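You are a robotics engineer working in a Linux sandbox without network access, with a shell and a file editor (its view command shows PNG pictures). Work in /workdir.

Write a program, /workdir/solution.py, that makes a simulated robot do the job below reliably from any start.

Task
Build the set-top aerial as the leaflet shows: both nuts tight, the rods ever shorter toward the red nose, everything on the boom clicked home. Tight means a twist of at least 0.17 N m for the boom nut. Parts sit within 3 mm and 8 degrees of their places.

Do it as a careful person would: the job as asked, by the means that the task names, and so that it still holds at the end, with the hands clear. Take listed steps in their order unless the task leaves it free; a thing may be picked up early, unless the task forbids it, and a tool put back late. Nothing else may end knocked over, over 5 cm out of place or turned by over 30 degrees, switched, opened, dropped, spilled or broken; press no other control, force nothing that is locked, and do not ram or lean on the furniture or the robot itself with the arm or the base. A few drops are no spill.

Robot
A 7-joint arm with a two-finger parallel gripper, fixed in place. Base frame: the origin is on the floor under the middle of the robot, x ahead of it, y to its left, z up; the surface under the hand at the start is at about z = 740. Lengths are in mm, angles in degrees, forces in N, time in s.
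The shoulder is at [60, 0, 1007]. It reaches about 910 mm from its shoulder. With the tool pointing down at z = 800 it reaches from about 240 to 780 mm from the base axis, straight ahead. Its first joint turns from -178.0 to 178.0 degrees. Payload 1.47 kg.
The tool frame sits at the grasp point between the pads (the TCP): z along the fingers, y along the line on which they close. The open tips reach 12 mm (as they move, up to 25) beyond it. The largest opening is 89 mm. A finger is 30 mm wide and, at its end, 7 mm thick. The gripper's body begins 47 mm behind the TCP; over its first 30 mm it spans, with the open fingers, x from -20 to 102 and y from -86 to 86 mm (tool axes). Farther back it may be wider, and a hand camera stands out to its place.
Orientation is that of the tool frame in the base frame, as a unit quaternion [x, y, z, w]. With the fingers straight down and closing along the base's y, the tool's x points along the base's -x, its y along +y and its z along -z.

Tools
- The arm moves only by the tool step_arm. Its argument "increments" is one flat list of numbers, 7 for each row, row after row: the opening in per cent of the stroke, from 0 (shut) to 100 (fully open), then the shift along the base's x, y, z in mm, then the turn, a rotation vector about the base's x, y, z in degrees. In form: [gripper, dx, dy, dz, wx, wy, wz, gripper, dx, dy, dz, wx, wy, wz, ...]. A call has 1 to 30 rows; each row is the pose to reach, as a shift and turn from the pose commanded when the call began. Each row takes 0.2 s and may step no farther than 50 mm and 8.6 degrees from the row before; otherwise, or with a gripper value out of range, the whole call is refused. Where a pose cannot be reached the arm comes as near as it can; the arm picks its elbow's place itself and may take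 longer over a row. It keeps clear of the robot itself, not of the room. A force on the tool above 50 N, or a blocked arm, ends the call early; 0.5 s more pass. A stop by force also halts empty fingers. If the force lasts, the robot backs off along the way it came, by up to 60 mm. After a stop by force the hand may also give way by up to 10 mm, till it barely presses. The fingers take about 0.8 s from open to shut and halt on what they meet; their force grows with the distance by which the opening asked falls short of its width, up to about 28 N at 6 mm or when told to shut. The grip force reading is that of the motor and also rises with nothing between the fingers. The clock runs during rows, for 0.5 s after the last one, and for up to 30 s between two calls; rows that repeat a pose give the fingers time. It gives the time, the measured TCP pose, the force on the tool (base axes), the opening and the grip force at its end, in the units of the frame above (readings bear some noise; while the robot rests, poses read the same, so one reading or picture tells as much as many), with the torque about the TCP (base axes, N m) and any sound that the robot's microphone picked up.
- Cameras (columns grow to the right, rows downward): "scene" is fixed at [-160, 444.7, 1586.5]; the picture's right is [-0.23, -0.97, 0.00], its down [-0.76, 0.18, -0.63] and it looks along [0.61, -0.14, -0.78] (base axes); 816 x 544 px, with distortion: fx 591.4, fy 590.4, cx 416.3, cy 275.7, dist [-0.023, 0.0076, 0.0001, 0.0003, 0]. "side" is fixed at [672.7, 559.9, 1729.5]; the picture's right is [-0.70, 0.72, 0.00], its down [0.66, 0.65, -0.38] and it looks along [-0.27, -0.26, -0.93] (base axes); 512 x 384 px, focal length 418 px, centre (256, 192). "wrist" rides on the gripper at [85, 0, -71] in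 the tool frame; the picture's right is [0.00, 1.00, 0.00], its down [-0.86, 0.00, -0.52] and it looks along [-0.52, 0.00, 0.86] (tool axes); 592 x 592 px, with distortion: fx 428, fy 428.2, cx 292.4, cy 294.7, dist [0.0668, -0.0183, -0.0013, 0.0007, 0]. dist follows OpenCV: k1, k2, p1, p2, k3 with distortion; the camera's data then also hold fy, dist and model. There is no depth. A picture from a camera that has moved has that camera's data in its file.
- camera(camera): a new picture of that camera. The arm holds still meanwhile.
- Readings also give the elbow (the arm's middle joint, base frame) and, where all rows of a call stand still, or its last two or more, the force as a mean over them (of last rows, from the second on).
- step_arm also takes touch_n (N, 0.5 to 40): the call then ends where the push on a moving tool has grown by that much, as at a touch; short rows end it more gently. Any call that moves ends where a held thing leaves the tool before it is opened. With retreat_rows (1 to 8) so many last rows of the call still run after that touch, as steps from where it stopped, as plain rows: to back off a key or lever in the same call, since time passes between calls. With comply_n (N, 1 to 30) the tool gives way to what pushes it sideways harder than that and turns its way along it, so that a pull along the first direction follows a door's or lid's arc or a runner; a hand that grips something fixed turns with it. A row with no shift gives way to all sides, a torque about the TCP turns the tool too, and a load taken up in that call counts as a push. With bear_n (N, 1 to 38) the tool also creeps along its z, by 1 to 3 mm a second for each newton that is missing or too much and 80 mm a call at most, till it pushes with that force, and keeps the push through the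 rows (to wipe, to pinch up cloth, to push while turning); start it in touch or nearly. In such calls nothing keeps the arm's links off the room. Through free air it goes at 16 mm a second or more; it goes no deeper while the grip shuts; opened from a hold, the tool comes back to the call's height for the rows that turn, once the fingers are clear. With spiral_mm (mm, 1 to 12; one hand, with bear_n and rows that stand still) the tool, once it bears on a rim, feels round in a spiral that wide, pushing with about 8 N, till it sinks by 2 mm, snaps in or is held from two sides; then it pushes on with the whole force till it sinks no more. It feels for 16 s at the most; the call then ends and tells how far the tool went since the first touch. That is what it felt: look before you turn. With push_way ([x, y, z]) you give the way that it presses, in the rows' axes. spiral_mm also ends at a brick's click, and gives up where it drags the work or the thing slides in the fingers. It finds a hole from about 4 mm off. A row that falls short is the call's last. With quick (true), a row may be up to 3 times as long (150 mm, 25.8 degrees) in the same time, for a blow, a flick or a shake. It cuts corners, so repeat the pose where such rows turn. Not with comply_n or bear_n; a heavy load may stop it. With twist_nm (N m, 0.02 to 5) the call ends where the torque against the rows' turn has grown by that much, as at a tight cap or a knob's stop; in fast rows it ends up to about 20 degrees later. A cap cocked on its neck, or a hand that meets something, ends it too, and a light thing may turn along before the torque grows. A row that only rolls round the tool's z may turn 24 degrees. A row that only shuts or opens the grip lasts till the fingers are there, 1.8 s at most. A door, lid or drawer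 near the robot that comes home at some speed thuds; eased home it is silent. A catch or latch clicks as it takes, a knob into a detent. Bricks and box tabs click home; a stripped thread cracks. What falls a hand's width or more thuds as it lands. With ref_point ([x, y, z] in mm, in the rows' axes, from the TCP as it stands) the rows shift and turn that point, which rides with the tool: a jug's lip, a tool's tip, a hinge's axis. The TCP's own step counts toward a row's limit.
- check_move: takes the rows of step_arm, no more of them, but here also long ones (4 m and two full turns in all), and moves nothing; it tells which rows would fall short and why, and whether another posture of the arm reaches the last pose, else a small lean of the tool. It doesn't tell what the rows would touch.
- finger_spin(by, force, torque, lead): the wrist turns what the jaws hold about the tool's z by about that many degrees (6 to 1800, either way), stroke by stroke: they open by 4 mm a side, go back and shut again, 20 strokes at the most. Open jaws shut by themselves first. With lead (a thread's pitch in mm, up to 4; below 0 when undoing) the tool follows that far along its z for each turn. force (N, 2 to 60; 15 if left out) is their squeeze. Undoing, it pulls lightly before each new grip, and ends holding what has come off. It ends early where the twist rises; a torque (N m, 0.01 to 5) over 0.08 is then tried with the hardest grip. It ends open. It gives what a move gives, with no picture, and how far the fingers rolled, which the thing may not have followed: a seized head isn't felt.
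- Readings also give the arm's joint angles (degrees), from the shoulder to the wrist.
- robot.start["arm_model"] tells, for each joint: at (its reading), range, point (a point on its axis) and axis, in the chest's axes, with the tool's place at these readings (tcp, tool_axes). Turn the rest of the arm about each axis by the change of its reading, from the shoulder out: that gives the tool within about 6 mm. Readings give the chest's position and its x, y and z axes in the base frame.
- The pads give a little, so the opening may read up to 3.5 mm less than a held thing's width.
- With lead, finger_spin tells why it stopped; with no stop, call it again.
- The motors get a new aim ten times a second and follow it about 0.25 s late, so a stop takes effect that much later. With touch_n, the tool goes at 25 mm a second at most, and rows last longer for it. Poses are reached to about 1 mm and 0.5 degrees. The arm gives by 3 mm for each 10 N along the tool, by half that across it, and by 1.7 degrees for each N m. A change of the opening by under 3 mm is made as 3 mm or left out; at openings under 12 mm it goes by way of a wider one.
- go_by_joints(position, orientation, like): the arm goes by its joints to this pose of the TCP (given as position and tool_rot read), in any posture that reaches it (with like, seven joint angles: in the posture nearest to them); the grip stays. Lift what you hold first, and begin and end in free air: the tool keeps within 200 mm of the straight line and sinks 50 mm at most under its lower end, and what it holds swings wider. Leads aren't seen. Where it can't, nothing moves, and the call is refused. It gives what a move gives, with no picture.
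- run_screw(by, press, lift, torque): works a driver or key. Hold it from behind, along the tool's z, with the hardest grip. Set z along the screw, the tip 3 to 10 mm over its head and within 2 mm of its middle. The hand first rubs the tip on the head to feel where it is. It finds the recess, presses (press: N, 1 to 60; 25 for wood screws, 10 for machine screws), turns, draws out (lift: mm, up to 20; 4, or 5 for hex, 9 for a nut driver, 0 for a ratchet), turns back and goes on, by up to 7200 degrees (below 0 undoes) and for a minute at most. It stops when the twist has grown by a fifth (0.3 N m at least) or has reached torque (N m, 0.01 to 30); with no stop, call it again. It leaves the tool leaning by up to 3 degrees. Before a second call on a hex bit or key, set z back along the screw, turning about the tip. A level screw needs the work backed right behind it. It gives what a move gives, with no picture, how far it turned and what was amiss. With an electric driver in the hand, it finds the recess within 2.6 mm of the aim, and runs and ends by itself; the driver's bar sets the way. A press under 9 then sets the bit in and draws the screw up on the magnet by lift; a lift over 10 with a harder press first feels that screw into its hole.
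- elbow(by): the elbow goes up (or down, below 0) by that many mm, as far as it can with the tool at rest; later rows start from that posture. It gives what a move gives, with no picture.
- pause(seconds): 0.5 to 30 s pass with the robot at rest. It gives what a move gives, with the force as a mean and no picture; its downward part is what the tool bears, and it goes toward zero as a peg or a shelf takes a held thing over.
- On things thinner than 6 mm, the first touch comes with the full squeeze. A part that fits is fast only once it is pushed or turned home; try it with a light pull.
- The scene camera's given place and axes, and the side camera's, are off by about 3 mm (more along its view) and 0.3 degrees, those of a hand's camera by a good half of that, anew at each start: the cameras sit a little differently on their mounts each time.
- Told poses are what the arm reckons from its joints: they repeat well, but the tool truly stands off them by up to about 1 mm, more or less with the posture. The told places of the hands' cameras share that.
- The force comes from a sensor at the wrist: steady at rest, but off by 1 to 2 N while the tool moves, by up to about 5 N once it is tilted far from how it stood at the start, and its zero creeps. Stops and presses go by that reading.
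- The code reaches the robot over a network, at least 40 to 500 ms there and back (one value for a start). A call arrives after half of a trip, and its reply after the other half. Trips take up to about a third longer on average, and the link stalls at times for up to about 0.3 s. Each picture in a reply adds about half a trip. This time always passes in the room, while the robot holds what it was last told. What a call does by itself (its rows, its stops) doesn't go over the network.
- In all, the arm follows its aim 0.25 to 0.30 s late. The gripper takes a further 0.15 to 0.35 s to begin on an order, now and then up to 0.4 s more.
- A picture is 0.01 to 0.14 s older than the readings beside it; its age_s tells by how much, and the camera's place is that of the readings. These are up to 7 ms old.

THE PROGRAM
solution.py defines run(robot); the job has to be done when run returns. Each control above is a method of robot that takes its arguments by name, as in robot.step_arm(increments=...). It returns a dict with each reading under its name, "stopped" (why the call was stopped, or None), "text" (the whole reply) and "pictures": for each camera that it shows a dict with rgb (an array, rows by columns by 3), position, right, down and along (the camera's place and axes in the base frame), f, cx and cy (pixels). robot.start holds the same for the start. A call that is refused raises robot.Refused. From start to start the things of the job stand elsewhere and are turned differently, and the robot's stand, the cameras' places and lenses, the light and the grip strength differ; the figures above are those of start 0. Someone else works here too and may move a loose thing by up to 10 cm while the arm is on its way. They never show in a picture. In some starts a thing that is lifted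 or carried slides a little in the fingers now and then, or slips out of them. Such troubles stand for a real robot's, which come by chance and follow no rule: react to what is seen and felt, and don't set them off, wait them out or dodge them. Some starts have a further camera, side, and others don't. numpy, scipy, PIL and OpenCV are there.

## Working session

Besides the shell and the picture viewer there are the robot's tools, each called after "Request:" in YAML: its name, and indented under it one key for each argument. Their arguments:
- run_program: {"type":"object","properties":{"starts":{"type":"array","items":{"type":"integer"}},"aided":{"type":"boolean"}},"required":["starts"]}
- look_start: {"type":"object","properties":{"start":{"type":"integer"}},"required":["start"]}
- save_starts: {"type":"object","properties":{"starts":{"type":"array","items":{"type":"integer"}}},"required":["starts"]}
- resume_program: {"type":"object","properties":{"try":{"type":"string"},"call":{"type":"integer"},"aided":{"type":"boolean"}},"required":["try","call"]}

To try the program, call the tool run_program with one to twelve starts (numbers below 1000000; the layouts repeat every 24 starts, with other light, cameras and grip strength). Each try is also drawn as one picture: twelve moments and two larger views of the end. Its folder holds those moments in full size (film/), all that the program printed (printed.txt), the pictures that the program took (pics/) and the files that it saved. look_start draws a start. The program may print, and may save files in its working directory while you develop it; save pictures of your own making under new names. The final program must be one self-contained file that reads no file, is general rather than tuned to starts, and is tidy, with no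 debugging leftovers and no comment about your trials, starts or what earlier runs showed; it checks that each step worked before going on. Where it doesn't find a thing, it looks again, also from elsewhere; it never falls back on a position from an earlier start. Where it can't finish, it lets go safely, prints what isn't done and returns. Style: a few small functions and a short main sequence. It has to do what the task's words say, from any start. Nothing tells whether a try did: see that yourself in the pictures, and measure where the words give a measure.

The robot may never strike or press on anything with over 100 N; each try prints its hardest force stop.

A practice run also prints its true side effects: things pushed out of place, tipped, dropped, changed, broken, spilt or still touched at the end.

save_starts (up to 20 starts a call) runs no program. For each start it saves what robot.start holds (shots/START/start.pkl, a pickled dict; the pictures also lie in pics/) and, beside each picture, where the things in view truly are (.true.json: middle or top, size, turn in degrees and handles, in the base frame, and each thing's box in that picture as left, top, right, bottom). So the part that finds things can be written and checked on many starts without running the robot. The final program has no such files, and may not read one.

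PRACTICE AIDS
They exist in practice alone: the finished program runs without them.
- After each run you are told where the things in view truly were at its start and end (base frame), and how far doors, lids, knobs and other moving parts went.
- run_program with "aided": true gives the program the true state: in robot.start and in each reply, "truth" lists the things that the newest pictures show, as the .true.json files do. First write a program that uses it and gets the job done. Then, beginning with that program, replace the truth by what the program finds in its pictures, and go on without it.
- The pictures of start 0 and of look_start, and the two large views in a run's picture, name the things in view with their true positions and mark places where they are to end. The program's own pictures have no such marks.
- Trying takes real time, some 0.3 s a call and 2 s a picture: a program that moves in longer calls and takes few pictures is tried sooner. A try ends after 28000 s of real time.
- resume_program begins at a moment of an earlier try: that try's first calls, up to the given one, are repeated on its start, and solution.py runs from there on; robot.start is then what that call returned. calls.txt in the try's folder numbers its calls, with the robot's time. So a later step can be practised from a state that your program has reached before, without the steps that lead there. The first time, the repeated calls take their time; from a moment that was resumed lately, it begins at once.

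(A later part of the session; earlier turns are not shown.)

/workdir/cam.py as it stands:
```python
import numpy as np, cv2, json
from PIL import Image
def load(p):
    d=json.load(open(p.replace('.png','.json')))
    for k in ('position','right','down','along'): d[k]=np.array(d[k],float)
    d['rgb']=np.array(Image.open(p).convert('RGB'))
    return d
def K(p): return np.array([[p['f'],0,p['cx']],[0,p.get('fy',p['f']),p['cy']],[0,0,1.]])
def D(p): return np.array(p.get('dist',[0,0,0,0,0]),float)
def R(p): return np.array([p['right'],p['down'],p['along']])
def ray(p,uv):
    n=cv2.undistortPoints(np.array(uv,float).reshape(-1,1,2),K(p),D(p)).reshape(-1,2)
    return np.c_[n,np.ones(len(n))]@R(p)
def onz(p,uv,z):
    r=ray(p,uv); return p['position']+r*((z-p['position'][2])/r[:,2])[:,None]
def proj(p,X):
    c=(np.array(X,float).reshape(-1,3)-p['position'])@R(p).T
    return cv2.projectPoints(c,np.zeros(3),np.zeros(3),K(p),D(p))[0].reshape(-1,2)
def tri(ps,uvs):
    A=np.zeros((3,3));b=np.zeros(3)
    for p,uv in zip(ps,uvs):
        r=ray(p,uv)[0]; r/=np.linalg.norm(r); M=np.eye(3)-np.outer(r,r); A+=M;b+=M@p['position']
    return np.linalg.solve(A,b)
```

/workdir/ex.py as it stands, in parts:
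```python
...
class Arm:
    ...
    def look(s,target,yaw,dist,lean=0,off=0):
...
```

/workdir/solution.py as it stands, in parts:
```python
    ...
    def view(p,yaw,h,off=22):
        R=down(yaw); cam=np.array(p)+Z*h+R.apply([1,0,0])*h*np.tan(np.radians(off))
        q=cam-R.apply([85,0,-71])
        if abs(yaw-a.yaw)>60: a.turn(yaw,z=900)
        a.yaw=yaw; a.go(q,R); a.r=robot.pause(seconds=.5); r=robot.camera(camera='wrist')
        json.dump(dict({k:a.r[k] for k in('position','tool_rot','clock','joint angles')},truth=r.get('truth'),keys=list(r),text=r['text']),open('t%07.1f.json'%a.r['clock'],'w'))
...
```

```bash
mkdir -p /workdir/src; cd /workdir; cat > src/a_geometry.py <<'E'
"""Builds the set-top aerial: pillars, boom, nuts, terminal box, lid, reflector, rods.

Parts are found by colour and measured by fitting their shapes to the edges in the hand camera's
pictures. Lengths are in mm, angles in degrees; poses are 4 x 4 matrices in the base frame.
"""
import itertools

import cv2
import numpy as np
from scipy.spatial.transform import Rotation

X, Y, Z = np.eye(3)


class Setback(Exception):
    """A step went wrong; it can be tried again after a new look."""


# ---------------------------------------------------------------- poses

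def shift(*offset):
    pose = np.eye(4)
    pose[:3, 3] = np.ravel(offset)
    return pose


def turn(axis, degrees=1.0):
    pose = np.eye(4)
    pose[:3, :3] = cv2.Rodrigues(np.radians(degrees) * np.asarray(axis, float))[0]
    return pose


def inv(pose):
    return np.linalg.inv(pose)


def carry(pose, points):
    return np.asarray(points, float) @ pose[:3, :3].T + pose[:3, 3]


def unit(vectors):
    return vectors / (np.linalg.norm(vectors, axis=-1, keepdims=True) + 1e-12)


def norm(vector):
    return float(np.linalg.norm(vector))


def heading(vector):
    return float(np.degrees(np.arctan2(vector[1], vector[0])))


def wrap(degrees):
    return (degrees + 180) % 360 - 180


def angle(a, b):
    return float(np.degrees(np.arccos(np.clip(unit(a) @ unit(b), -1, 1))))


def turn_between(start, end):
    """Rotation vector, in base axes, that takes one pose's attitude to the other's."""
    return Rotation.from_matrix(end[:3, :3] @ start[:3, :3].T).as_rotvec(degrees=True)


def nudge(pose, step, pivot):
    """The pose turned by step[3:] about a point and then shifted by step[:3]."""
    return shift(pivot + step[:3]) @ turn(step[3:]) @ shift(-pivot) @ pose


# ---------------------------------------------------------------- shapes

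class Shape:
    """Blocks and cylinders, each (colour, middle, size, cylinder's axis or None), with holes."""

    def __init__(self, solids, holes=(), bevel=0.6):
        self.colours = np.array([s[0] for s in solids])
        self.middles = np.array([s[1] for s in solids], float)
        self.halves = np.array([s[2] for s in solids], float) / 2
        self.round = np.array([[s[3] not in (None, k) for k in range(3)] for s in solids])
        self.low = (self.middles - self.halves).min(0)
        self.high = (self.middles + self.halves).max(0)
        self.middle = (self.low + self.high) / 2
        self.holes, self.bevel = holes, bevel
        self._edges = None

    def distances(self, points):
        """Signed distance of each point from each solid."""
        offset = points[:, None] - self.middles
        out = np.abs(offset) - self.halves
        radial = np.sqrt((offset ** 2 * self.round).sum(-1)) - (self.halves * self.round).max(1)
        out = np.where(self.round, -1e6, out)
        radial = np.where(self.round.any(1), radial, -1e6)
        outside = np.sqrt((np.maximum(out, 0) ** 2).sum(-1) + np.maximum(radial, 0) ** 2)
        return outside + np.minimum(np.maximum(out.max(-1), radial), 0)

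    def crossings(self, points, ways, grow):
        """Where each line enters and leaves each solid; it enters after it leaves on a miss."""
        offset, halves = points[:, None] - self.middles, self.halves + grow
        ways = np.where(np.abs(ways) < 1e-9, 1e-9, ways)[:, None]
        one, two = (-halves - offset) / ways, (halves - offset) / ways
        enter, leave = np.minimum(one, two).max(-1), np.maximum(one, two).min(-1)
        a = (ways ** 2 * self.round).sum(-1) + 1e-12
        b = (ways * offset * self.round).sum(-1)
        c = (offset ** 2 * self.round).sum(-1) - (halves * self.round).max(1) ** 2
        root = np.sqrt(np.maximum(b * b - a * c, 0))
        is_round = self.round.any(1)
        return (np.where(is_round, np.maximum(enter, (-b - root) / a), enter),
                np.where(is_round, np.minimum(leave, (-b + root) / a), leave))

    def hides(self, points, eye, grow=-0.35):
        enter, leave = self.crossings(points, unit(eye - points), grow)
        return ((leave > enter) & (leave > 0)).any(1)

    @property
    def edges(self):
        """Samples along the edges: point, tangent, the two faces' normals, radius, solid."""
        if self._edges is None:
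            rows = []
            for k in range(len(self.middles)):
                rows += self._cylinder_edges(k) if self.round[k].any() else self._block_edges(k)
            for middle, diameter, way in self.holes:
                for out in circle(X, Y, 16):
                    rows.append((middle + out * diameter / 2, np.cross(Z, out), way * Z, way * Z, 0, 0))
            point, tangent, one, two, radius, solid = (np.array(c) for c in zip(*rows))
            alike = self.colours == self.colours[solid][:, None]
            alike[np.arange(len(solid)), solid] = False
            joint = np.zeros(len(solid), bool)
            for face in (one, two):
                probe = point + face * (radius[:, None] + 0.3)
                joint |= ((self.distances(probe) < 0.1) & alike).any(1) & face.any(1)
            self._edges = [c[~joint] for c in (point, tangent, one, two, radius, solid)]
        return self._edges

    def _block_edges(self, k):
        rows, half = [], self.halves[k] - self.bevel
        for a, b, c in ((X, Y, Z), (Y, Z, X), (Z, X, Y)):
            for one, two in itertools.product((b, -b), (c, -c)):
                rows += [(self.middles[k] + (a * t + one + two) * half, a, one, two, self.bevel, k)
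                         for t in spread(half @ a, 2.0)]
        return rows

    def _cylinder_edges(self, k):
        a, b = np.eye(3)[self.round[k]]
        axis = np.cross(a, b)
        radius, half = self.halves[k] @ a, abs(self.halves[k] @ axis)
        rows = []
        for way in (axis, -axis):
            rows += [(self.middles[k] + axis * half * t, way, 0 * X, 0 * X, radius, k)
                     for t in spread(half, 2.0)]
            rows += [(self.middles[k] + way * half + out * radius, np.cross(axis, out), way, out, 0, k)
                     for out in circle(a, b, 32 if radius > 6 else 16)]
        return rows

    def outline(self, eye):
        """The edge samples that an eye sees: point, outward way, tangent, colour, on the rim?"""
        point, tangent, one, two, radius, solid = self.edges
        sight = unit(eye - point)
        a, b = (one * sight).sum(1), (two * sight).sum(1)
        out = unit(np.cross(tangent, sight))
        out[(out * (one + two)).sum(1) < 0] *= -1
        rim, crease = (a * b <= 0), (a > 0.1) & (b > 0.1)
        point = point + radius[:, None] * np.where(rim[:, None], out, unit(one + two))
        seen = np.flatnonzero(rim | crease)
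        seen = seen[~self.hides(point[seen], eye)]
        enter, leave = self.crossings(point[seen] + out[seen] * 0.8, sight[seen], 0)
        colour = self.colours[solid[seen]]
        backed = ((leave > enter) & (self.colours == colour[:, None])).any(1)
        return point[seen], out[seen], tangent[seen], colour, rim[seen] & ~backed


def spread(half, spacing):
    """Even samples of -1..1 for an edge with this half length."""
    count = int(np.clip(2 * half / spacing, 2, 16))
    return (np.arange(count) + 0.5) / count * 2 - 1


def circle(a, b, count):
    return [a * np.cos(t) + b * np.sin(t) for t in np.arange(count) * 2 * np.pi / count]


E
cat > src/c_vision.py <<'E'
# ---------------------------------------------------------------- pictures

def soft(value, edge, width):
    return np.clip((value - edge) / width + 0.5, 0, 1)


class View:
    """One picture with its camera's pose and, once balanced, a map of each part colour."""

    def __init__(self, picture, fingers=None):
        self.told = np.eye(4)
        self.told[:3] = np.transpose([picture[k] for k in ("right", "down", "along", "position")])
        self.told[:3, :3] = Rotation.from_matrix(self.told[:3, :3]).as_matrix()
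        self.pose = self.told
        self.focal = np.array([picture["f"], picture.get("fy", picture["f"])], float)
        self.centre = np.array([picture["cx"], picture["cy"]], float)
        self.dist = np.array(picture.get("dist", np.zeros(5)), float)
        self.rgb = cv2.GaussianBlur(picture["rgb"].astype(np.float32), (0, 0), 0.7)
        self.size = np.array(self.rgb.shape[1::-1])
        self.fingers = fingers
        self.maps = {}

    @property
    def eye(self):
        return self.pose[:3, 3]

    def tones(self):
        """Warmth, greenness and lightness of each pixel, as logarithms."""
        red, green, blue = np.moveaxis(np.log(self.rgb + 2), -1, 0)
        return np.dstack([red - blue, green - (red + blue) / 2, (red + green + blue) / 3])

    def balance(self, board_tone):
        """Makes the colour maps, relative to the board's colour; returns that as seen here."""
        tones = self.tones()
        sample = tones[::4, ::4].reshape(-1, 3)
        alike = (np.abs(sample - board_tone) < (0.09, 0.05, 0.9)).all(1)
        if alike.mean() > 0.02:
            board_tone = np.array([*board_tone[:2], np.median(sample[alike, 2])])
        warm, green, light = np.moveaxis((tones - board_tone).astype(np.float32), -1, 0)
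        grey = soft(warm, 0.12, 0.12) * soft(-warm, -0.47, 0.12) * soft(-green, -0.08, 0.08)
        self.maps = {
            "red": soft(-green, 0.3, 0.15) * soft(warm, 0.6, 0.2),
            "orange": soft(warm, 1.15, 0.3) * soft(green, -0.25, 0.1),
            "blue": soft(-warm, 0.42, 0.2),
            "black": soft(-light, 0.42, 0.2) * soft(warm, 0.08, 0.12) * soft(-warm, -0.75, 0.2)
            * soft(-green, -0.1, 0.1),
            "iron": grey * soft(-light, -0.1, 0.2),
            "metal": np.maximum(grey * soft(light, -0.3, 0.2), soft(light, 0.5, 0.2) * soft(-warm, -0.45, 0.1)),
            "board": soft(-np.abs(warm), -0.14, 0.1) * soft(-np.abs(green), -0.1, 0.08)
            * soft(-light, -0.45, 0.2),
        }
        return board_tone

    def pixels(self, points):
        local = (np.asarray(points, float) - self.eye) @ self.pose[:3, :3]
        x, y = np.moveaxis(np.clip(local[..., :2] / np.maximum(local[..., 2:], 1), -1.4, 1.4), -1, 0)
        k1, k2, p1, p2, k3 = self.dist
        r2 = x * x + y * y
        gain = 1 + r2 * (k1 + r2 * (k2 + r2 * k3))
        bent = [x * gain + 2 * p1 * x * y + p2 * (r2 + 2 * x * x),
                y * gain + 2 * p2 * x * y + p1 * (r2 + 2 * y * y)]
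        return np.stack(bent, -1) * self.focal + self.centre

    def rays(self, pixels):
        matrix = np.array([[self.focal[0], 0, self.centre[0]], [0, self.focal[1], self.centre[1]], Z])
        flat = cv2.undistortPoints(np.reshape(pixels, (-1, 1, 2)).astype(float), matrix, self.dist)[:, 0]
        return unit(np.c_[flat, np.ones(len(flat))] @ self.pose[:3, :3].T)

    def at_height(self, pixels, z):
        rays = self.rays(pixels)
        return self.eye + rays * (z - self.eye[2]) / np.minimum(rays[:, 2:], -0.05)

    def shows(self, points, margin=4):
        """Which points lie in the picture and not behind the fingers."""
        pixels = self.pixels(points)
        shown = ((pixels > margin) & (pixels < self.size - 1 - margin)).all(1)
        if self.fingers is not None and shown.any():
            to_tool = CAMERA @ inv(self.pose)
            shown[shown] = ~self.fingers.hides(carry(to_tool, points[shown]), CAMERA[:3, 3], 0.8)
        return shown

    def read(self, image, pixels):
        grid = np.asarray(pixels, np.float32).reshape(len(pixels), -1, 2)
        values = cv2.remap(image, grid, None, cv2.INTER_LINEAR, borderMode=cv2.BORDER_REPLICATE)
        return values.reshape(np.shape(pixels)[:-1] + image.shape[2:])


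# ---------------------------------------------------------------- fitting shapes to pictures

def match_edges(view, shape, pose, reach, others=()):
    """Looks up to `reach` pixels across each edge of a shape for that edge in the picture.

    Gives the samples' points, their normals in the picture, the offsets found, how sure each is
    and which samples lie on the shape's rim.
    """
    point, out, tangent, colour, rim = shape.outline(carry(inv(pose), view.eye))
    point = carry(pose, point)
    keep = view.shows(point) & (rim if reach > 3 else True)
    for other in others:
        if keep.any():
            back = inv(other.pose)
            keep[keep] = ~other.shape.hides(carry(back, point[keep]), carry(back, view.eye), 0.5)
    if keep.sum() < 6:
        return None
    point, colour, rim = point[keep], colour[keep], rim[keep]
    pixel = view.pixels(point)
    along = unit(view.pixels(point + tangent[keep] @ pose[:3, :3].T * 0.1) - pixel)
    normal = along[:, ::-1] * (1, -1)
    normal[((view.pixels(point + out[keep] @ pose[:3, :3].T * 0.1) - pixel) * normal).sum(1) < 0] *= -1
    steps = np.arange(-reach - 3, reach + 3.1, 0.5)
    line = pixel[:, None] + steps[:, None] * normal[:, None]
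    lines = np.stack([line - 1.2 * along[:, None], line, line + 1.2 * along[:, None]], 2)
    inside = np.zeros(line.shape[:2])
    for name in np.unique(colour):
        inside[colour == name] = view.read(view.maps[name], lines[colour == name]).mean(2)
    drop = sum(inside[:, 6 - k:-6 - k] - inside[:, 6 + k:len(steps) - 6 + k] for k in (2, 4, 6)) / 3
    offsets = steps[6:-6]
    if reach > 3:
        response = np.maximum(drop, 0) * (1 - 0.5 * (offsets / reach) ** 2)
        sure = response.max(1) ** 2
    else:
        rgb = np.sqrt(view.read(view.rgb, lines).mean(2))
        response = np.linalg.norm(rgb[:, 7:-5] - rgb[:, 5:-7], axis=2)
        response *= np.where(rim[:, None], 0.3 + soft(drop, 0.25, 0.4), 1)
        sure = np.clip((response.max(1) - 0.15) / 0.5, 0, 1) * np.where(rim, 1, 0.5)
    best = np.clip(response.argmax(1), 1, len(offsets) - 2)
    before, peak, after = (response[np.arange(len(best)), best + k] for k in (-1, 0, 1))
    sure = sure * (peak >= np.maximum(before, after))
    found = offsets[best] + 0.25 * np.clip((after - before) / (2 * peak - before - after + 1e-9), -1, 1)
    agree = np.where(rim, inside[:, len(steps) // 2 - 4], np.nan)
    return point, normal, found, sure, agree


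def pixel_slopes(view, points, normals, pivot):
    """How far points move along their picture normals per mm and degree of a rigid step."""
    pixel = view.pixels(points)
    slope = np.stack([((view.pixels(points + 0.1 * a) - pixel) * normals).sum(1) for a in (X, Y, Z)], 1) * 10
    return np.c_[slope, np.radians(np.cross(points - pivot, slope))]


def fit(shape, guess, views, slack, reaches=(10, 6, 4, 2.5, 2, 1.5, 1.5), others=()):
    """Moves a shape from a guess till its edges lie on those in the views.

    `slack` tells how far it is likely to be off: three shifts and three turns in base axes.
    Gives the pose and a score from 0 to 1.
    """
    pose, moved, prior = guess, np.zeros(6), np.asarray(slack, float) ** -2.0
    for reach in reaches:
        pivot = carry(pose, shape.middle)
        found = [(view, match_edges(view, shape, pose, reach, others)) for view in views]
        found = [(pixel_slopes(view, *match[:2], pivot), *match[2:]) for view, match in found if match]
        if not found:
            return guess, 0.0
        slopes, offsets, sure, agree = (np.concatenate(column) for column in zip(*found))
        step, noise = np.zeros(6), max(reach / 3, 0.5)
        for width in (3 * noise, 2 * noise, noise, noise):
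            left = offsets - slopes @ step
            weighted = slopes.T * sure / (1 + (left / width) ** 2) ** 2 / (3 * noise) ** 2
            step = np.linalg.solve(weighted @ slopes + np.diag(prior), weighted @ offsets - prior * moved)
        pose, moved = nudge(pose, step, pivot), moved + step
    rim = ~np.isnan(agree)
    if rim.sum() < 12:
        return pose, 0.0
    on_edge = np.minimum(2 * sure, 1) * np.exp(-(offsets - slopes @ step) ** 2 / 2)
    return pose, float(np.mean(on_edge[rim] * (0.3 + 0.7 * agree[rim])))


E
cat > calib_dims.py <<'E'
import glob,json,sys
from cam import load
from PIL import Image
exec(open('src/a_geometry.py').read()); exec(open('src/c_vision.py').read())
from scipy.optimize import least_squares
CAMERA=np.eye(4); CAMERA[:3]=np.transpose([[0,1,0],[-.8565,0,-.5161],[-.5161,0,.8565],[85,0,-71]])
D=dict(sx=18,sy=28,top=25,leg=10,lt=3,rz=17.5,rd=8,cd=8.6,cl=5,pd=5,pl=9,bx=24,by=34,b0=16,b1=33,wall=2.5,
  lx=24,ly=34,l0=7,l1=14,px=18.5,py=28.5,nd=23,nh=13,nhole=6,pid=18,pih=40,pihole=6.5,
  bw=20,bh=14,b_lo=-192,b_hi=186,n_hi=192,nw=21,pitch=32,h1=5.5,h2=7,fx=276,fy=84,fh=10,fb=2,st=112,sd=5,td=6,t0=63,t1=83,mx=7,my=16,mt=63,rz2=57.5)
def saddle(d,top):
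    return [('black',(0,0,(d['leg']+top)/2),(d['sx'],d['sy'],top-d['leg']),None)]+[('black',(0,s*(d['sy']-d['lt'])/2,d['leg']/2),(d['sx'],d['lt'],d['leg']),None) for s in(1,-1)]+[('black',(0,0,d['leg']-d['pl']/2),(d['pd'],d['pd'],d['pl']),2)]
def bar(d,L,z,y0):
    o=[]
    for s in (1,-1):
        y1=L/2-d['cl']
        o+=[('metal',(0,s*(y0+y1)/2,z),(d['rd'],y1-y0,d['rd']),1),('red',(0,s*(L-d['cl'])/2,z),(d['cd'],d['cl'],d['cd']),1)]
    return o
def mk(k,d):
    if k[:3]=='rod': return Shape(saddle(d,d['top'])+bar(d,int(k[3:]),d['rz'],d['sy']/2))
    if k=='refl': return Shape(saddle(d,d['top'])+bar(d,270,d['rz'],d['sy']/2)+bar(d,270,d['rz2'],d['my']/2)+[('black',(0,0,(d['top']+d['mt'])/2),(d['mx'],d['my'],d['mt']-d['top']),None)])
    if k=='box': return Shape(saddle(d,d['b0'])+[('orange',(0,0,(d['b0']+d['b1'])/2),(d['bx'],d['by'],d['b1']-d['b0']),None)])
    if k=='lid': return Shape([('orange',(0,0,(d['l0']+d['l1'])/2),(d['lx'],d['ly'],d['l1']-d['l0']),None),('orange',(0,0,d['l0']/2),(d['px'],d['py'],d['l0']),None)])
    if k=='nut': return Shape([('blue',(0,0,d['nh']/2),(d['nd'],d['nd'],d['nh']),2)],[(Z*d['nh'],d['nhole'],1)])
    if k=='pil': return Shape([('metal',(0,0,d['pih']/2),(d['pid'],d['pid'],d['pih']),2)],[(Z*d['pih'],d['pihole'],1)])
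    if k=='boom': return Shape([('metal',((d['b_lo']+d['b_hi'])/2,0,d['bh']/2),(d['b_hi']-d['b_lo'],d['bw'],d['bh']),None),('red',((d['n_hi']+d['b_hi'])/2,0,d['bh']/2),(d['n_hi']-d['b_hi'],d['nw'],d['bh']),None)],[(X*(i-5.5)*d['pitch']+Z*d['bh'],d['h2'] if i in(2,9) else d['h1'],1) for i in range(12)])
    if k=='foot': return Shape([('iron',(0,0,d['fh']/2),(d['fx'],d['fy'],d['fh']),None)]+[s for x in(-d['st'],d['st']) for s in (('metal',(x,0,(d['fh']+d['t0'])/2),(d['sd'],d['sd'],d['t0']-d['fh']),2),('metal',(x,0,(d['t1']+d['t0'])/2),(d['td'],d['td'],d['t1']-d['t0']),2))],bevel=d['fb'])
def at(x,y,z,yaw,roll=0,mid=0): return shift(x,y,z)@turn(Z,yaw)@turn(Y,roll)@shift(0,0,-mid)
parts=[['box',at(307,493,760,-138,90,16.5)],['rod180',at(594,242,757,-57,-90,12.5)],['rod240',at(306,549,748,-45)],['rod140',at(279,576,748,-45)],['lid',at(433,317,748,-45)],['nut',at(438,264,748,0)],['nut',at(642,366,748,0)],['pil',at(325,404,748,0)],['pil',at(261,426,748,0)],['refl',at(506,499,748,45)],['boom',at(358,274,756,-45)],['foot',at(495.7,376,748,-46)]]
views=[View(load(f)) for f in sorted(glob.glob('runs/004_start0/pics/*wrist.png'))[1:]+sorted(glob.glob('runs/007_start0/pics/*wrist.png'))[1:]]
F=Shape([('black',(0,s*55,-20),(34,22,66),None) for s in(1,-1)]+[('black',(0,s*70,-50),(34,50,60),None) for s in(1,-1)])
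tone=np.array([.07,.06,4.3])
for v in views: v.fingers=F; v.balance(tone)
class P: pass
def oth(i,S):
    o=[]
    for j,(k,T) in enumerate(parts):
        if j!=i: p=P();p.shape=S[j];p.pose=T;o.append(p)
    return o
def draw(v,S,i,size=400,half=30):
    T=parts[i][1]; c=v.pixels(carry(T,S[i].middle)); h=half*428/norm(v.eye-T[:3,3]); s=size/2/h
    M=np.array([[s,0,size/2-s*c[0]],[0,s,size/2-s*c[1]]]); im=cv2.warpAffine((255*(v.rgb/255)**.6).astype('uint8'),M,(size,size),flags=cv2.INTER_CUBIC)
    m=match_edges(v,S[i],T,2)
    if m:
        for p,a in zip(v.pixels(m[0]),m[4]): cv2.circle(im,tuple(int(x) for x in (p*s+M[:,2]).round()),1,(0,255,0) if a==a else (255,255,0),-1)
    return im
if __name__=='__main__':
    S=[mk(k,D) for k,_ in parts]
    for i,(k,T) in enumerate(parts):
        opts=[T] if k not in('box','rod180') else [T,T@shift(S[i].middle)@turn(Y,180)@shift(-S[i].middle)]
        r=[fit(S[i],t,views,[3,3,2,1,1,3],others=oth(i,S)) for t in opts]; parts[i][1],sc=max(r,key=lambda x:x[1]); print(k,[round(x[1],2) for x in r],carry(parts[i][1],S[i].middle).round(1))
    he=np.zeros(6); dv=np.zeros((len(views),3)); names=list(D)
    def setv():
        for v,t in zip(views,dv): v.pose=shift(t)@v.told@shift(he[:3])@turn(he[3:])
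    for it in range(7):
        S=[mk(k,D) for k,_ in parts]; nP=len(parts); N=6*nP+6+3*len(views)+len(names); H=np.zeros((N,N)); g=np.zeros(N); res=[]
        for i,(k,T) in enumerate(parts):
            alt={}
            for n in names:
                s2=mk(k,dict(D,**{n:D[n]+1e-3}))
                if not(np.array_equal(s2.middles,S[i].middles) and np.array_equal(s2.halves,S[i].halves) and str(s2.holes)==str(S[i].holes) and s2.bevel==S[i].bevel): alt[n]=s2
            O=oth(i,S)
            for j,v in enumerate(views):
                m=match_edges(v,S[i],T,3 if it<4 else 2,O)
                if not m: continue
                pt,nr,off,sure,_=m; J=np.zeros((len(pt),N)); J[:,6*i:6*i+6]=pixel_slopes(v,pt,nr,carry(T,S[i].middle))
                Jc=-pixel_slopes(v,pt,nr,v.eye); Rv=v.pose[:3,:3]
                J[:,6*nP:6*nP+3]=Jc[:,:3]@Rv; J[:,6*nP+3:6*nP+6]=Jc[:,3:]@Rv; J[:,6*nP+6+3*j:6*nP+9+3*j]=Jc[:,:3]
                from scipy.spatial import cKDTree
                for n,s2 in alt.items():
                    q=carry(T,s2.outline(carry(inv(T),v.eye))[0]); dd,ix=cKDTree(q).query(pt)
                    J[:,N-len(names)+names.index(n)]=((q[ix]-pt)*J[:,6*i:6*i+3]).sum(1)*1e3*(dd<.01)
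                w=sure/(1+(off/(1.5 if it<3 else .7))**2)**2; H+=(J.T*w)@J; g+=(J.T*w)@off; res+=list(off[sure>.5])
        pr=np.r_[np.tile([.01,.01,.01,1,1,.01],nP),[.1]*6,[8]*(3*len(views)),[1]*len(names)]
        cur=np.r_[np.zeros(6*nP),he,dv.ravel(),np.zeros(len(names))]
        x=np.linalg.solve(H+np.diag(pr),g-pr*cur)
        for i in range(nP): parts[i][1]=nudge(parts[i][1],x[6*i:6*i+6],carry(parts[i][1],S[i].middle))
        he+=x[6*nP:6*nP+6]; dv+=x[6*nP+6:N-len(names)].reshape(-1,3); setv()
        for n,a in zip(names,x[N-len(names):]): D[n]+=a
        print(it,np.median(np.abs(res)).round(3),he.round(2),dv.std(0).round(2))
    print({k:round(float(v),2) for k,v in D.items()})
    S=[mk(k,D) for k,_ in parts]
    for (k,T),s in zip(parts,S): print(k,T[:3,3].round(2),T[2,:3].round(3))
    print(dv.round(1).tolist())
    sel=[(0,0),(8,0),(1,1),(9,1),(2,2),(10,2),(3,4),(4,5),(5,7),(25,9),(14,9),(6,9)]
    ims=[draw(views[j],S,i,half=40 if i==9 else 28) for j,i in sel]
    Image.fromarray(np.vstack([np.hstack(ims[r*4:r*4+4]) for r in range(3)])).save('v/a.png')
E
time python3 calib_dims.py
```

```text
box [0.05, 0.3] [307.4 493.3 759.6]
rod180 [0.13, 0.37] [593.8 240.9 756.4]
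rod240 [0.32] [306.4 550.4 760.3]
rod140 [0.33] [279.5 577.3 760.2]
lid [0.49] [432.4 315.8 754.3]
nut [0.4] [437.8 262.8 754.2]
nut [0.47] [642.5 366.2 754.3]
pil [0.33] [324.2 403.2 768.5]
pil [0.32] [261.4 425.7 769. ]
refl [0.22] [507.  498.9 782.1]
boom [0.37] [356.  274.  762.7]
foot [0.1] [494.7 376.  791.5]
0 0.961 [ 0.39  0.11  0.83 -0.04 -0.03  0.03] [0.16 0.18 0.19]
1 0.709 [ 0.76  0.09  1.56 -0.08 -0.07  0.03] [0.22 0.24 0.24]
2 0.49 [ 1.    0.03  2.05 -0.11 -0.1   0.03] [0.22 0.26 0.24]
3 0.375 [ 1.06  0.01  2.24 -0.12 -0.1   0.02] [0.19 0.21 0.2 ]
4 0.313 [ 1.09 -0.    2.34 -0.13 -0.1   0.02] [0.19 0.2  0.19]
5 0.294 [ 1.11 -0.01  2.4  -0.13 -0.1   0.03] [0.18 0.2  0.19]
6 0.282 [ 1.12 -0.01  2.44 -0.13 -0.1   0.03] [0.18 0.19 0.19]
{'sx': 17.49, 'sy': 27.58, 'top': 24.5, 'leg': 10.75, 'lt': 3.26, 'rz': 17.72, 'rd': 6.7, 'cd': 6.79, 'cl': 5.51, 'pd': 4.0, 'pl': 8.96, 'bx': 23.17, 'by': 33.57, 'b0': 16.65, 'b1': 32.69, 'wall': 2.5, 'lx': 23.92, 'ly': 33.85, 'l0': 6.6, 'l1': 13.66, 'px': 17.81, 'py': 27.89, 'nd': 24.82, 'nh': 11.29, 'nhole': 5.99, 'pid': 20.2, 'pih': 39.4, 'pihole': 6.24, 'bw': 20.0, 'bh': 13.86, 'b_lo': -189.76, 'b_hi': 186.46, 'n_hi': 193.97, 'nw': 19.75, 'pitch': 31.77, 'h1': 5.09, 'h2': 6.85, 'fx': 277.34, 'fy': 83.82, 'fh': 10.54, 'fb': 2.63, 'st': 111.79, 'sd': 5.17, 'td': 6.01, 't0': 62.76, 't1': 82.99, 'mx': 5.34, 'my': 13.59, 'mt': 60.51, 'rz2': 53.86}
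box [295.21 482.1  759.87] [ 1.    -0.003  0.004]
rod180 [587.27 251.46 756.64] [-1.    -0.001 -0.001]
rod240 [306.23 549.38 748.11] [-0.009 -0.001  1.   ]
rod140 [279.32 576.34 748.08] [-0.013 -0.002  1.   ]
lid [432.93 316.35 747.82] [0.005 0.    1.   ]
nut [437.95 263.33 749.41] [ 0.001 -0.003  1.   ]
nut [642.47 366.08 749.03] [0.007 0.002 1.   ]
pil [324.72 403.51 748.43] [-0.001  0.001  1.   ]
pil [261.02 426.13 748.53] [-0.001 -0.     1.   ]
refl [505.91 498.38 752.99] [-0.001  0.001  1.   ]
boom [356.15 275.63 755.88] [ 0.    -0.007  1.   ]
foot [494.43 376.27 749.17] [-0.009  0.006  1.   ]
[[-0.1, 0.4, 0.3], [-0.1, -0.0, 0.0], [0.1, 0.3, 0.1], [0.1, -0.2, 0.2], [0.4, -0.2, 0.1], [0.0, 0.4, 0.6], [0.1, 0.2, 0.1], [-0.0, 0.2, 0.0], [0.1, 0.1, -0.0], [0.3, -0.1, -0.3], [0.2, 0.2, -0.1], [0.2, 0.0, -0.1], [-0.0, 0.1, 0.0], [-0.2, -0.3, -0.0], [0.2, -0.0, -0.5], [0.0, 0.2, -0.3], [-0.1, 0.3, -0.2], [-0.0, 0.0, -0.1], [-0.3, 0.1, 0.0], [-0.3, 0.2, -0.1], [-0.2, 0.6, -0.1], [0.1, 0.1, -0.0], [0.0, -0.2, -0.1], [-0.3, 0.2, 0.0], [-0.2, -0.0, 0.1], [-0.1, 0.1, 0.1], [0.3, -0.2, -0.1], [0.3, 0.0, 0.4], [-0.2, -0.1, 0.4], [0.0, 0.0, 0.0], [0.2, 0.2, -0.0], [0.4, -0.3, -0.0], [0.1, -0.1, -0.2], [0.2, -0.2, -0.2], [0.0, -0.2, -0.1], [-0.1, -0.2, -0.1], [-0.1, 0.0, -0.2], [-0.1, 0.0, -0.0], [-0.1, -0.5, -0.1], [-0.2, -0.0, 0.0], [-0.3, -0.0, -0.1], [-0.1, -0.1, -0.2], [0.0, -0.1, 0.4], [-0.2, 0.3, 0.2], [-0.0, -0.2, -0.1], [0.1, 0.1, 0.2], [0.1, -0.2, 0.3], [-0.4, -0.2, -0.0], [0.1, -0.2, 0.2], [-0.1, -0.2, -0.1], [0.0, -0.2, -0.0], [-0.1, -0.1, -0.2], [0.1, -0.1, 0.0], [0.2, -0.0, -0.2]]
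real	0m58.910s
user	1m36.662s
sys	0m0.993s
```

View /workdir/v/a.png

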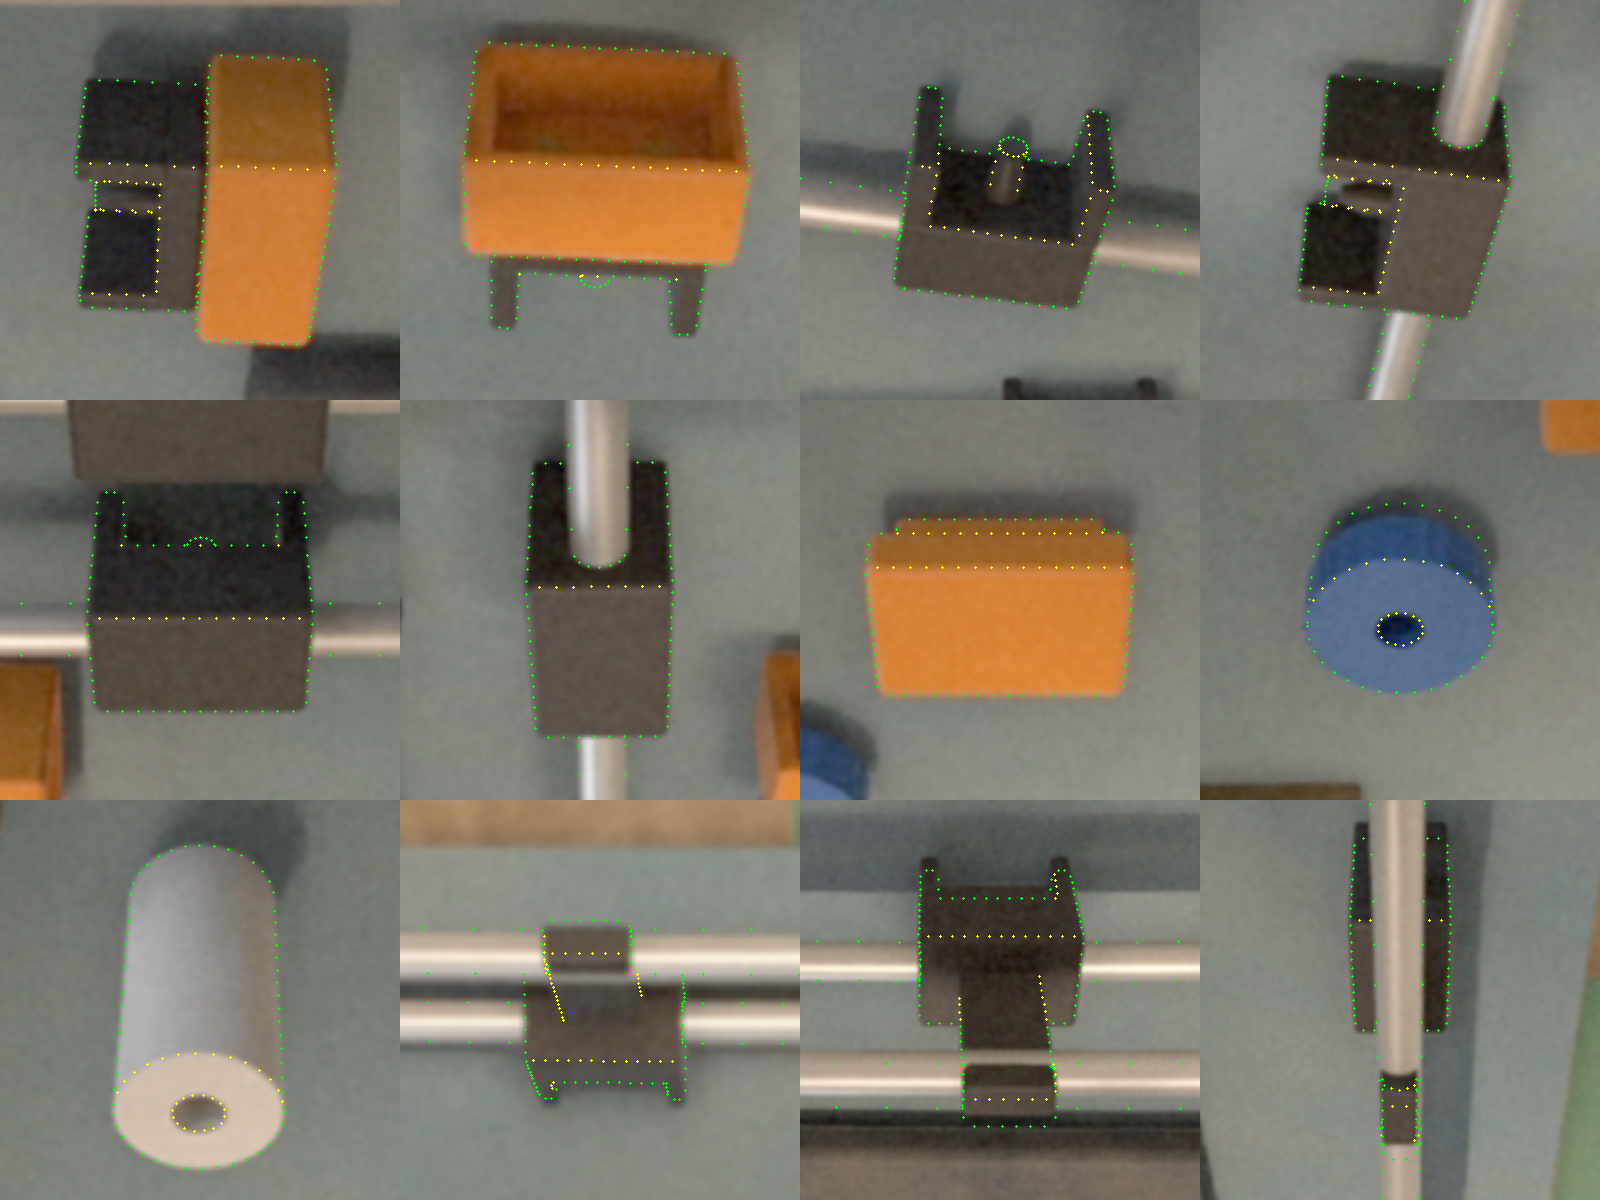

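```bash
cd /workdir; python3 - <<'E'
s=open('calib_dims.py').read()
s=s.replace("def saddle(d,top):","""D.update({'sx': 17.6, 'sy': 27.6, 'top': 24.7, 'leg': 10.75, 'lt': 3.2, 'rz': 17.8, 'rd': 7, 'cd': 7, 'cl': 5.5, 'pd': 4.0, 'pl': 6, 'bx': 23.8, 'by': 33.8, 'b0': 16.65, 'b1': 32.8, 'px': 17.81, 'py': 27.89, 'nd': 24.82, 'nh': 12.7,'n0':4, 'pid': 20.2, 'pih': 40, 'pihole': 6.24, 'b_lo': -190, 'b_hi': 186.46, 'n_hi': 193.97, 'nw': 20, 'h1': 5.09, 'h2': 6.85, 'fh': 11.5, 'fb': 2.63, 'st': 111.5, 't0': 63.5, 't1': 84, 'mx': 6, 'my': 14, 'mt': 63, 'rz2': 58.7,'rtop':30,'rz1':22.7})
D.update({'o%d'%i:x for i,x in enumerate([-175,-143,-111,-81,-49,-17,15,47,79,111,143,175])})
def saddle(d,top):""")
s=s.replace("saddle(d,d['top'])+bar(d,270,d['rz'],","saddle(d,d['rtop'])+bar(d,270,d['rz1'],").replace("(d['top']+d['mt'])/2),(d['mx'],d['my'],d['mt']-d['top'])","(d['rtop']+d['mt'])/2),(d['mx'],d['my'],d['mt']-d['rtop'])")
s=s.replace("[('blue',(0,0,d['nh']/2),(d['nd'],d['nd'],d['nh']),2)]","[('blue',(0,0,(d['nh']+d['n0'])/2),(d['nd'],d['nd'],d['nh']-d['n0']),2)]")
s=s.replace("X*(i-5.5)*d['pitch']","X*d['o%d'%i]").replace("[.01,.01,.01,1,1,.01]","[.01,.01,.01,30,30,.01]").replace("he=np.zeros(6); dv","he=np.array([1.1,0,2.4,-.13,-.1,.03]); dv").replace("    for it in range(7):","    setv()\n    for it in range(7):")
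s=s.replace("at(358,274,756,-45)","at(356.2,275.6,756,-45)").replace("at(495.7,376,748,-46)","at(494.5,376.2,748,-46)").replace("[3,3,2,1,1,3]","[3,3,.2,.1,.1,3]").replace("    print(dv.round(1).tolist())\n","")
s=s.replace("sel=[(0,0),(8,0),(1,1),(9,1),(2,2),(10,2),(3,4),(4,5),(5,7),(25,9),(14,9),(6,9)]","sel=[(4,5),(25,9),(14,9),(6,9),(7,11),(15,11),(25,11),(24,10)]").replace("half=40 if i==9 else 28","half={9:40,10:200,11:160}.get(i,28),size=500").replace("for r in range(3)])).save","for r in range(2)])).save")
open('calib_dims.py','w').write(s)
E
OPENBLAS_NUM_THREADS=1 python3 calib_dims.py | tail -16
```

```text
4 0.273 [ 1.12  0.06  2.51 -0.12 -0.09  0.03] [0.18 0.2  0.21]
5 0.266 [ 1.12  0.06  2.5  -0.12 -0.1   0.03] [0.18 0.2  0.21]
6 0.264 [ 1.12  0.06  2.5  -0.13 -0.1   0.03] [0.18 0.2  0.21]
{'sx': 17.5, 'sy': 27.57, 'top': 24.45, 'leg': 10.76, 'lt': 3.26, 'rz': 17.69, 'rd': 6.7, 'cd': 6.76, 'cl': 5.54, 'pd': 3.33, 'pl': 6.36, 'bx': 23.25, 'by': 33.51, 'b0': 16.66, 'b1': 32.67, 'wall': 2.5, 'lx': 23.92, 'ly': 33.85, 'l0': 6.6, 'l1': 13.65, 'px': 17.78, 'py': 27.74, 'nd': 24.97, 'nh': 12.64, 'nhole': 5.98, 'pid': 20.2, 'pih': 39.37, 'pihole': 6.23, 'bw': 20.05, 'bh': 13.58, 'b_lo': -190.02, 'b_hi': 186.25, 'n_hi': 193.77, 'nw': 19.78, 'pitch': 32.0, 'h1': 5.04, 'h2': 6.79, 'fx': 276.79, 'fy': 83.07, 'fh': 12.52, 'fb': 2.31, 'st': 111.8, 'sd': 5.25, 'td': 5.97, 't0': 63.93, 't1': 84.23, 'mx': 5.65, 'my': 13.49, 'mt': 62.2, 'rz2': 57.37, 'n0': 4.05, 'rtop': 30.17, 'rz1': 22.7, 'o0': -174.89, 'o1': -142.95, 'o2': -110.84, 'o3': -80.85, 'o4': -48.88, 'o5': -16.88, 'o6': 15.11, 'o7': 47.01, 'o8': 78.95, 'o9': 110.86, 'o10': 142.81, 'o11': 174.99}
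box [295.22 482.08 759.93] [ 1.    -0.003  0.002]
rod180 [587.3  251.46 756.62] [-1.    -0.001 -0.001]
rod240 [306.26 549.34 748.18] [-0.008 -0.001  1.   ]
rod140 [279.35 576.28 748.13] [-0.01  -0.002  1.   ]
lid [432.93 316.39 747.85] [ 0.005 -0.     1.   ]
nut [437.87 263.38 748.03] [-0.002 -0.002  1.   ]
nut [642.34 366.   747.71] [-0.002 -0.001  1.   ]
pil [324.72 403.53 748.49] [-0.001  0.001  1.   ]
pil [261.04 426.14 748.58] [-0.001 -0.     1.   ]
refl [505.8  498.29 748.05] [-0.008  0.001  1.   ]
boom [356.36 275.48 755.89] [ 0.001 -0.004  1.   ]
foot [494.54 376.2  747.82] [-0.004  0.006  1.   ]
```

View /workdir/v/a.png

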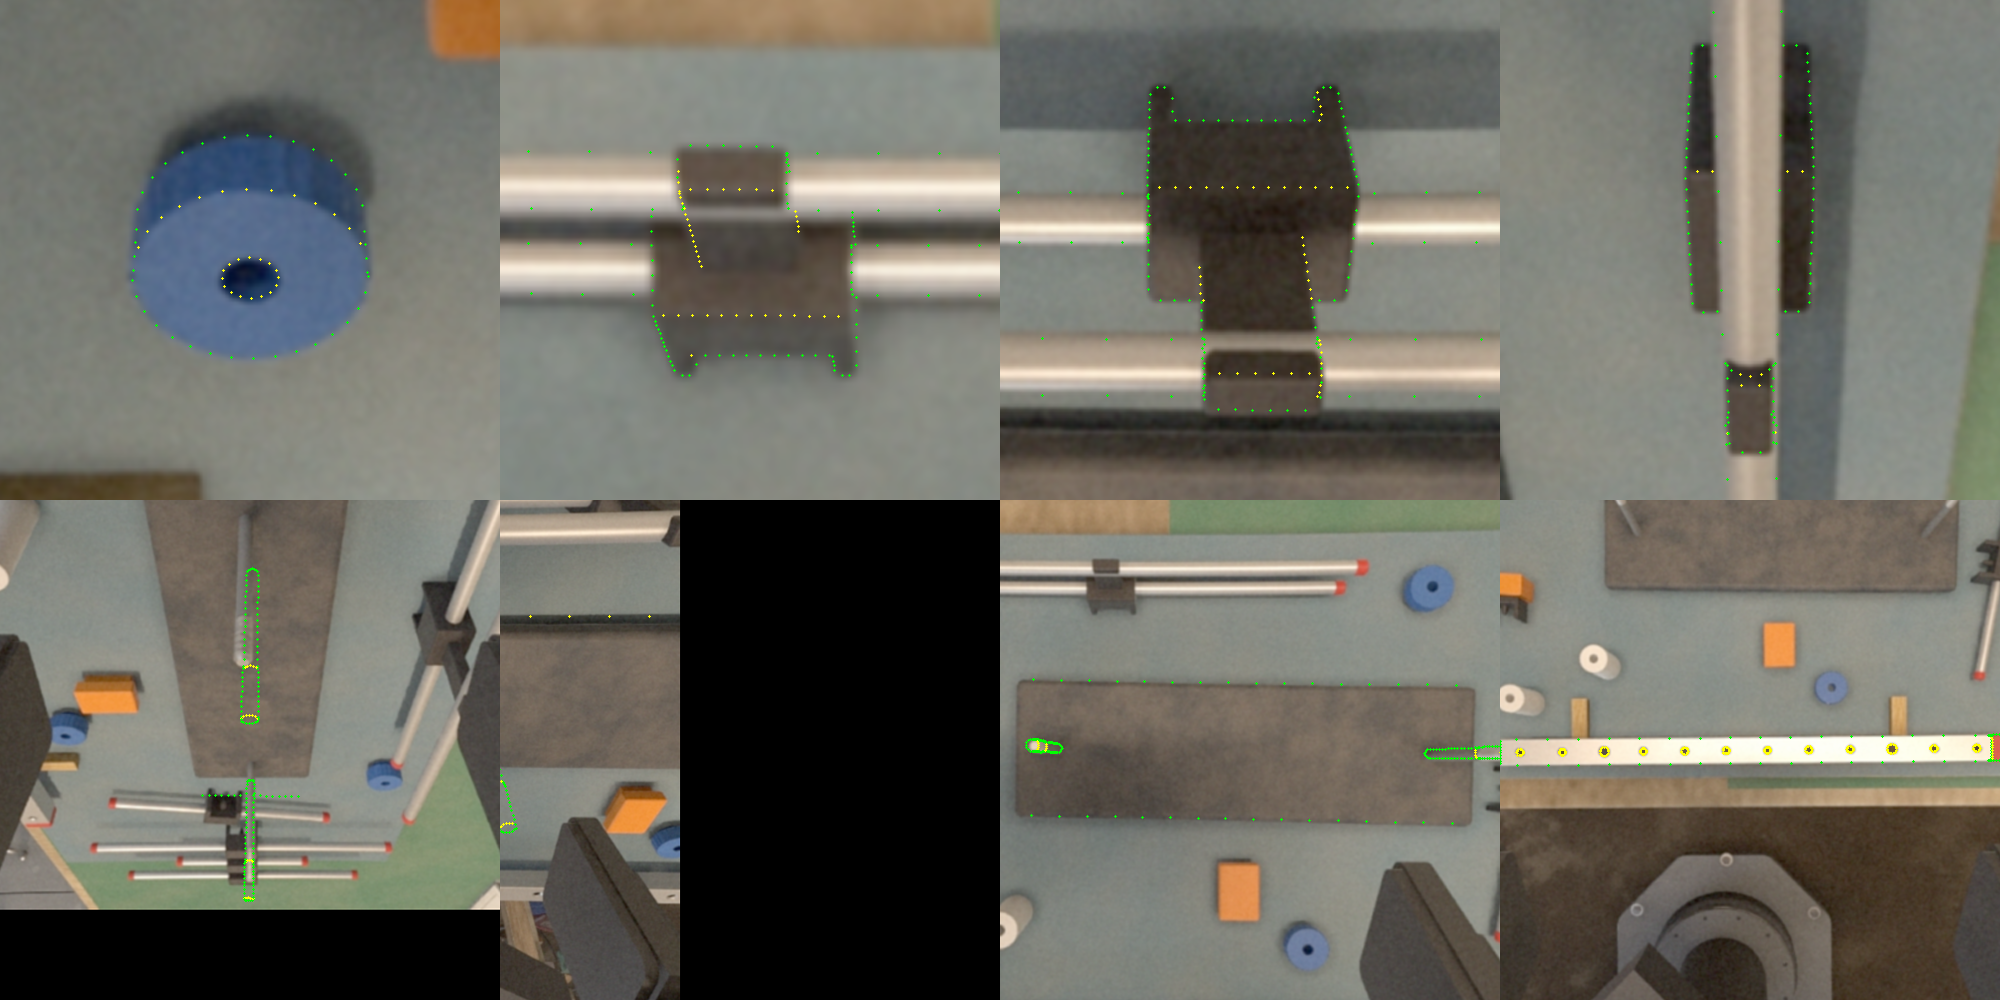

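```bash
cd /workdir; python3 - <<'E'
s=open('calib_dims.py').read()
s=s.replace("sorted(glob.glob('runs/004_start0/pics/*wrist.png'))[1:]+","").replace("at(494.5,376.2,748,-46)","at(470,400,748,-45)")
s=s.replace("sel=[(4,5),(25,9),(14,9),(6,9),(7,11),(15,11),(25,11),(24,10)]","sel=[(1,11),(4,11),(1,10),(4,10)]").replace("for r in range(2)])).save","for r in range(1)])).save").replace("'fh': 11.5","'fh': 12")
open('calib_foot.py','w').write(s)
E
OPENBLAS_NUM_THREADS=1 python3 calib_foot.py | tail -14
```

```text
6 0.224 [ 1.32  1.09  0.69 -0.16 -0.14  0.02] [0.14 0.14 0.19]
{'sx': 17.54, 'sy': 27.55, 'top': 24.36, 'leg': 10.69, 'lt': 3.25, 'rz': 17.67, 'rd': 6.74, 'cd': 6.65, 'cl': 5.57, 'pd': 2.97, 'pl': 6.5, 'bx': 23.52, 'by': 33.39, 'b0': 16.5, 'b1': 32.49, 'wall': 2.5, 'lx': 23.96, 'ly': 33.92, 'l0': 5.77, 'l1': 12.64, 'px': 18.91, 'py': 28.46, 'nd': 24.96, 'nh': 12.73, 'nhole': 6.02, 'pid': 20.17, 'pih': 39.31, 'pihole': 6.27, 'bw': 19.93, 'bh': 13.08, 'b_lo': -190.04, 'b_hi': 186.06, 'n_hi': 193.78, 'nw': 19.71, 'pitch': 32.0, 'h1': 5.09, 'h2': 6.9, 'fx': 274.77, 'fy': 82.6, 'fh': 14.81, 'fb': 2.32, 'st': 111.04, 'sd': 5.7, 'td': 5.89, 't0': 64.12, 't1': 82.95, 'mx': 5.43, 'my': 13.54, 'mt': 62.13, 'rz2': 57.9, 'n0': 4.01, 'rtop': 29.99, 'rz1': 22.42, 'o0': -175.0, 'o1': -143.01, 'o2': -110.97, 'o3': -80.99, 'o4': -48.97, 'o5': -16.92, 'o6': 15.09, 'o7': 47.05, 'o8': 79.04, 'o9': 111.1, 'o10': 143.1, 'o11': 175.11}
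box [295.27 482.24 762.04] [ 1.    -0.003  0.011]
rod180 [587.26 251.52 759.02] [-1.    -0.001 -0.005]
rod240 [306.31 549.47 750.31] [-0.004 -0.001  1.   ]
rod140 [279.46 576.37 750.26] [-0.002 -0.001  1.   ]
lid [432.99 316.65 750.85] [-0.001  0.006  1.   ]
nut [437.88 263.5  750.14] [-0.003 -0.001  1.   ]
nut [642.25 366.04 749.97] [-0.003  0.     1.   ]
pil [324.76 403.72 750.6 ] [-0.001  0.001  1.   ]
pil [261.1  426.3  750.66] [-0. -0.  1.]
refl [505.94 498.44 750.31] [-0.003  0.     1.   ]
boom [356.44 275.55 758.04] [ 0.    -0.007  1.   ]
foot [470.46 399.43 749.66] [-0.001  0.003  1.   ]
```

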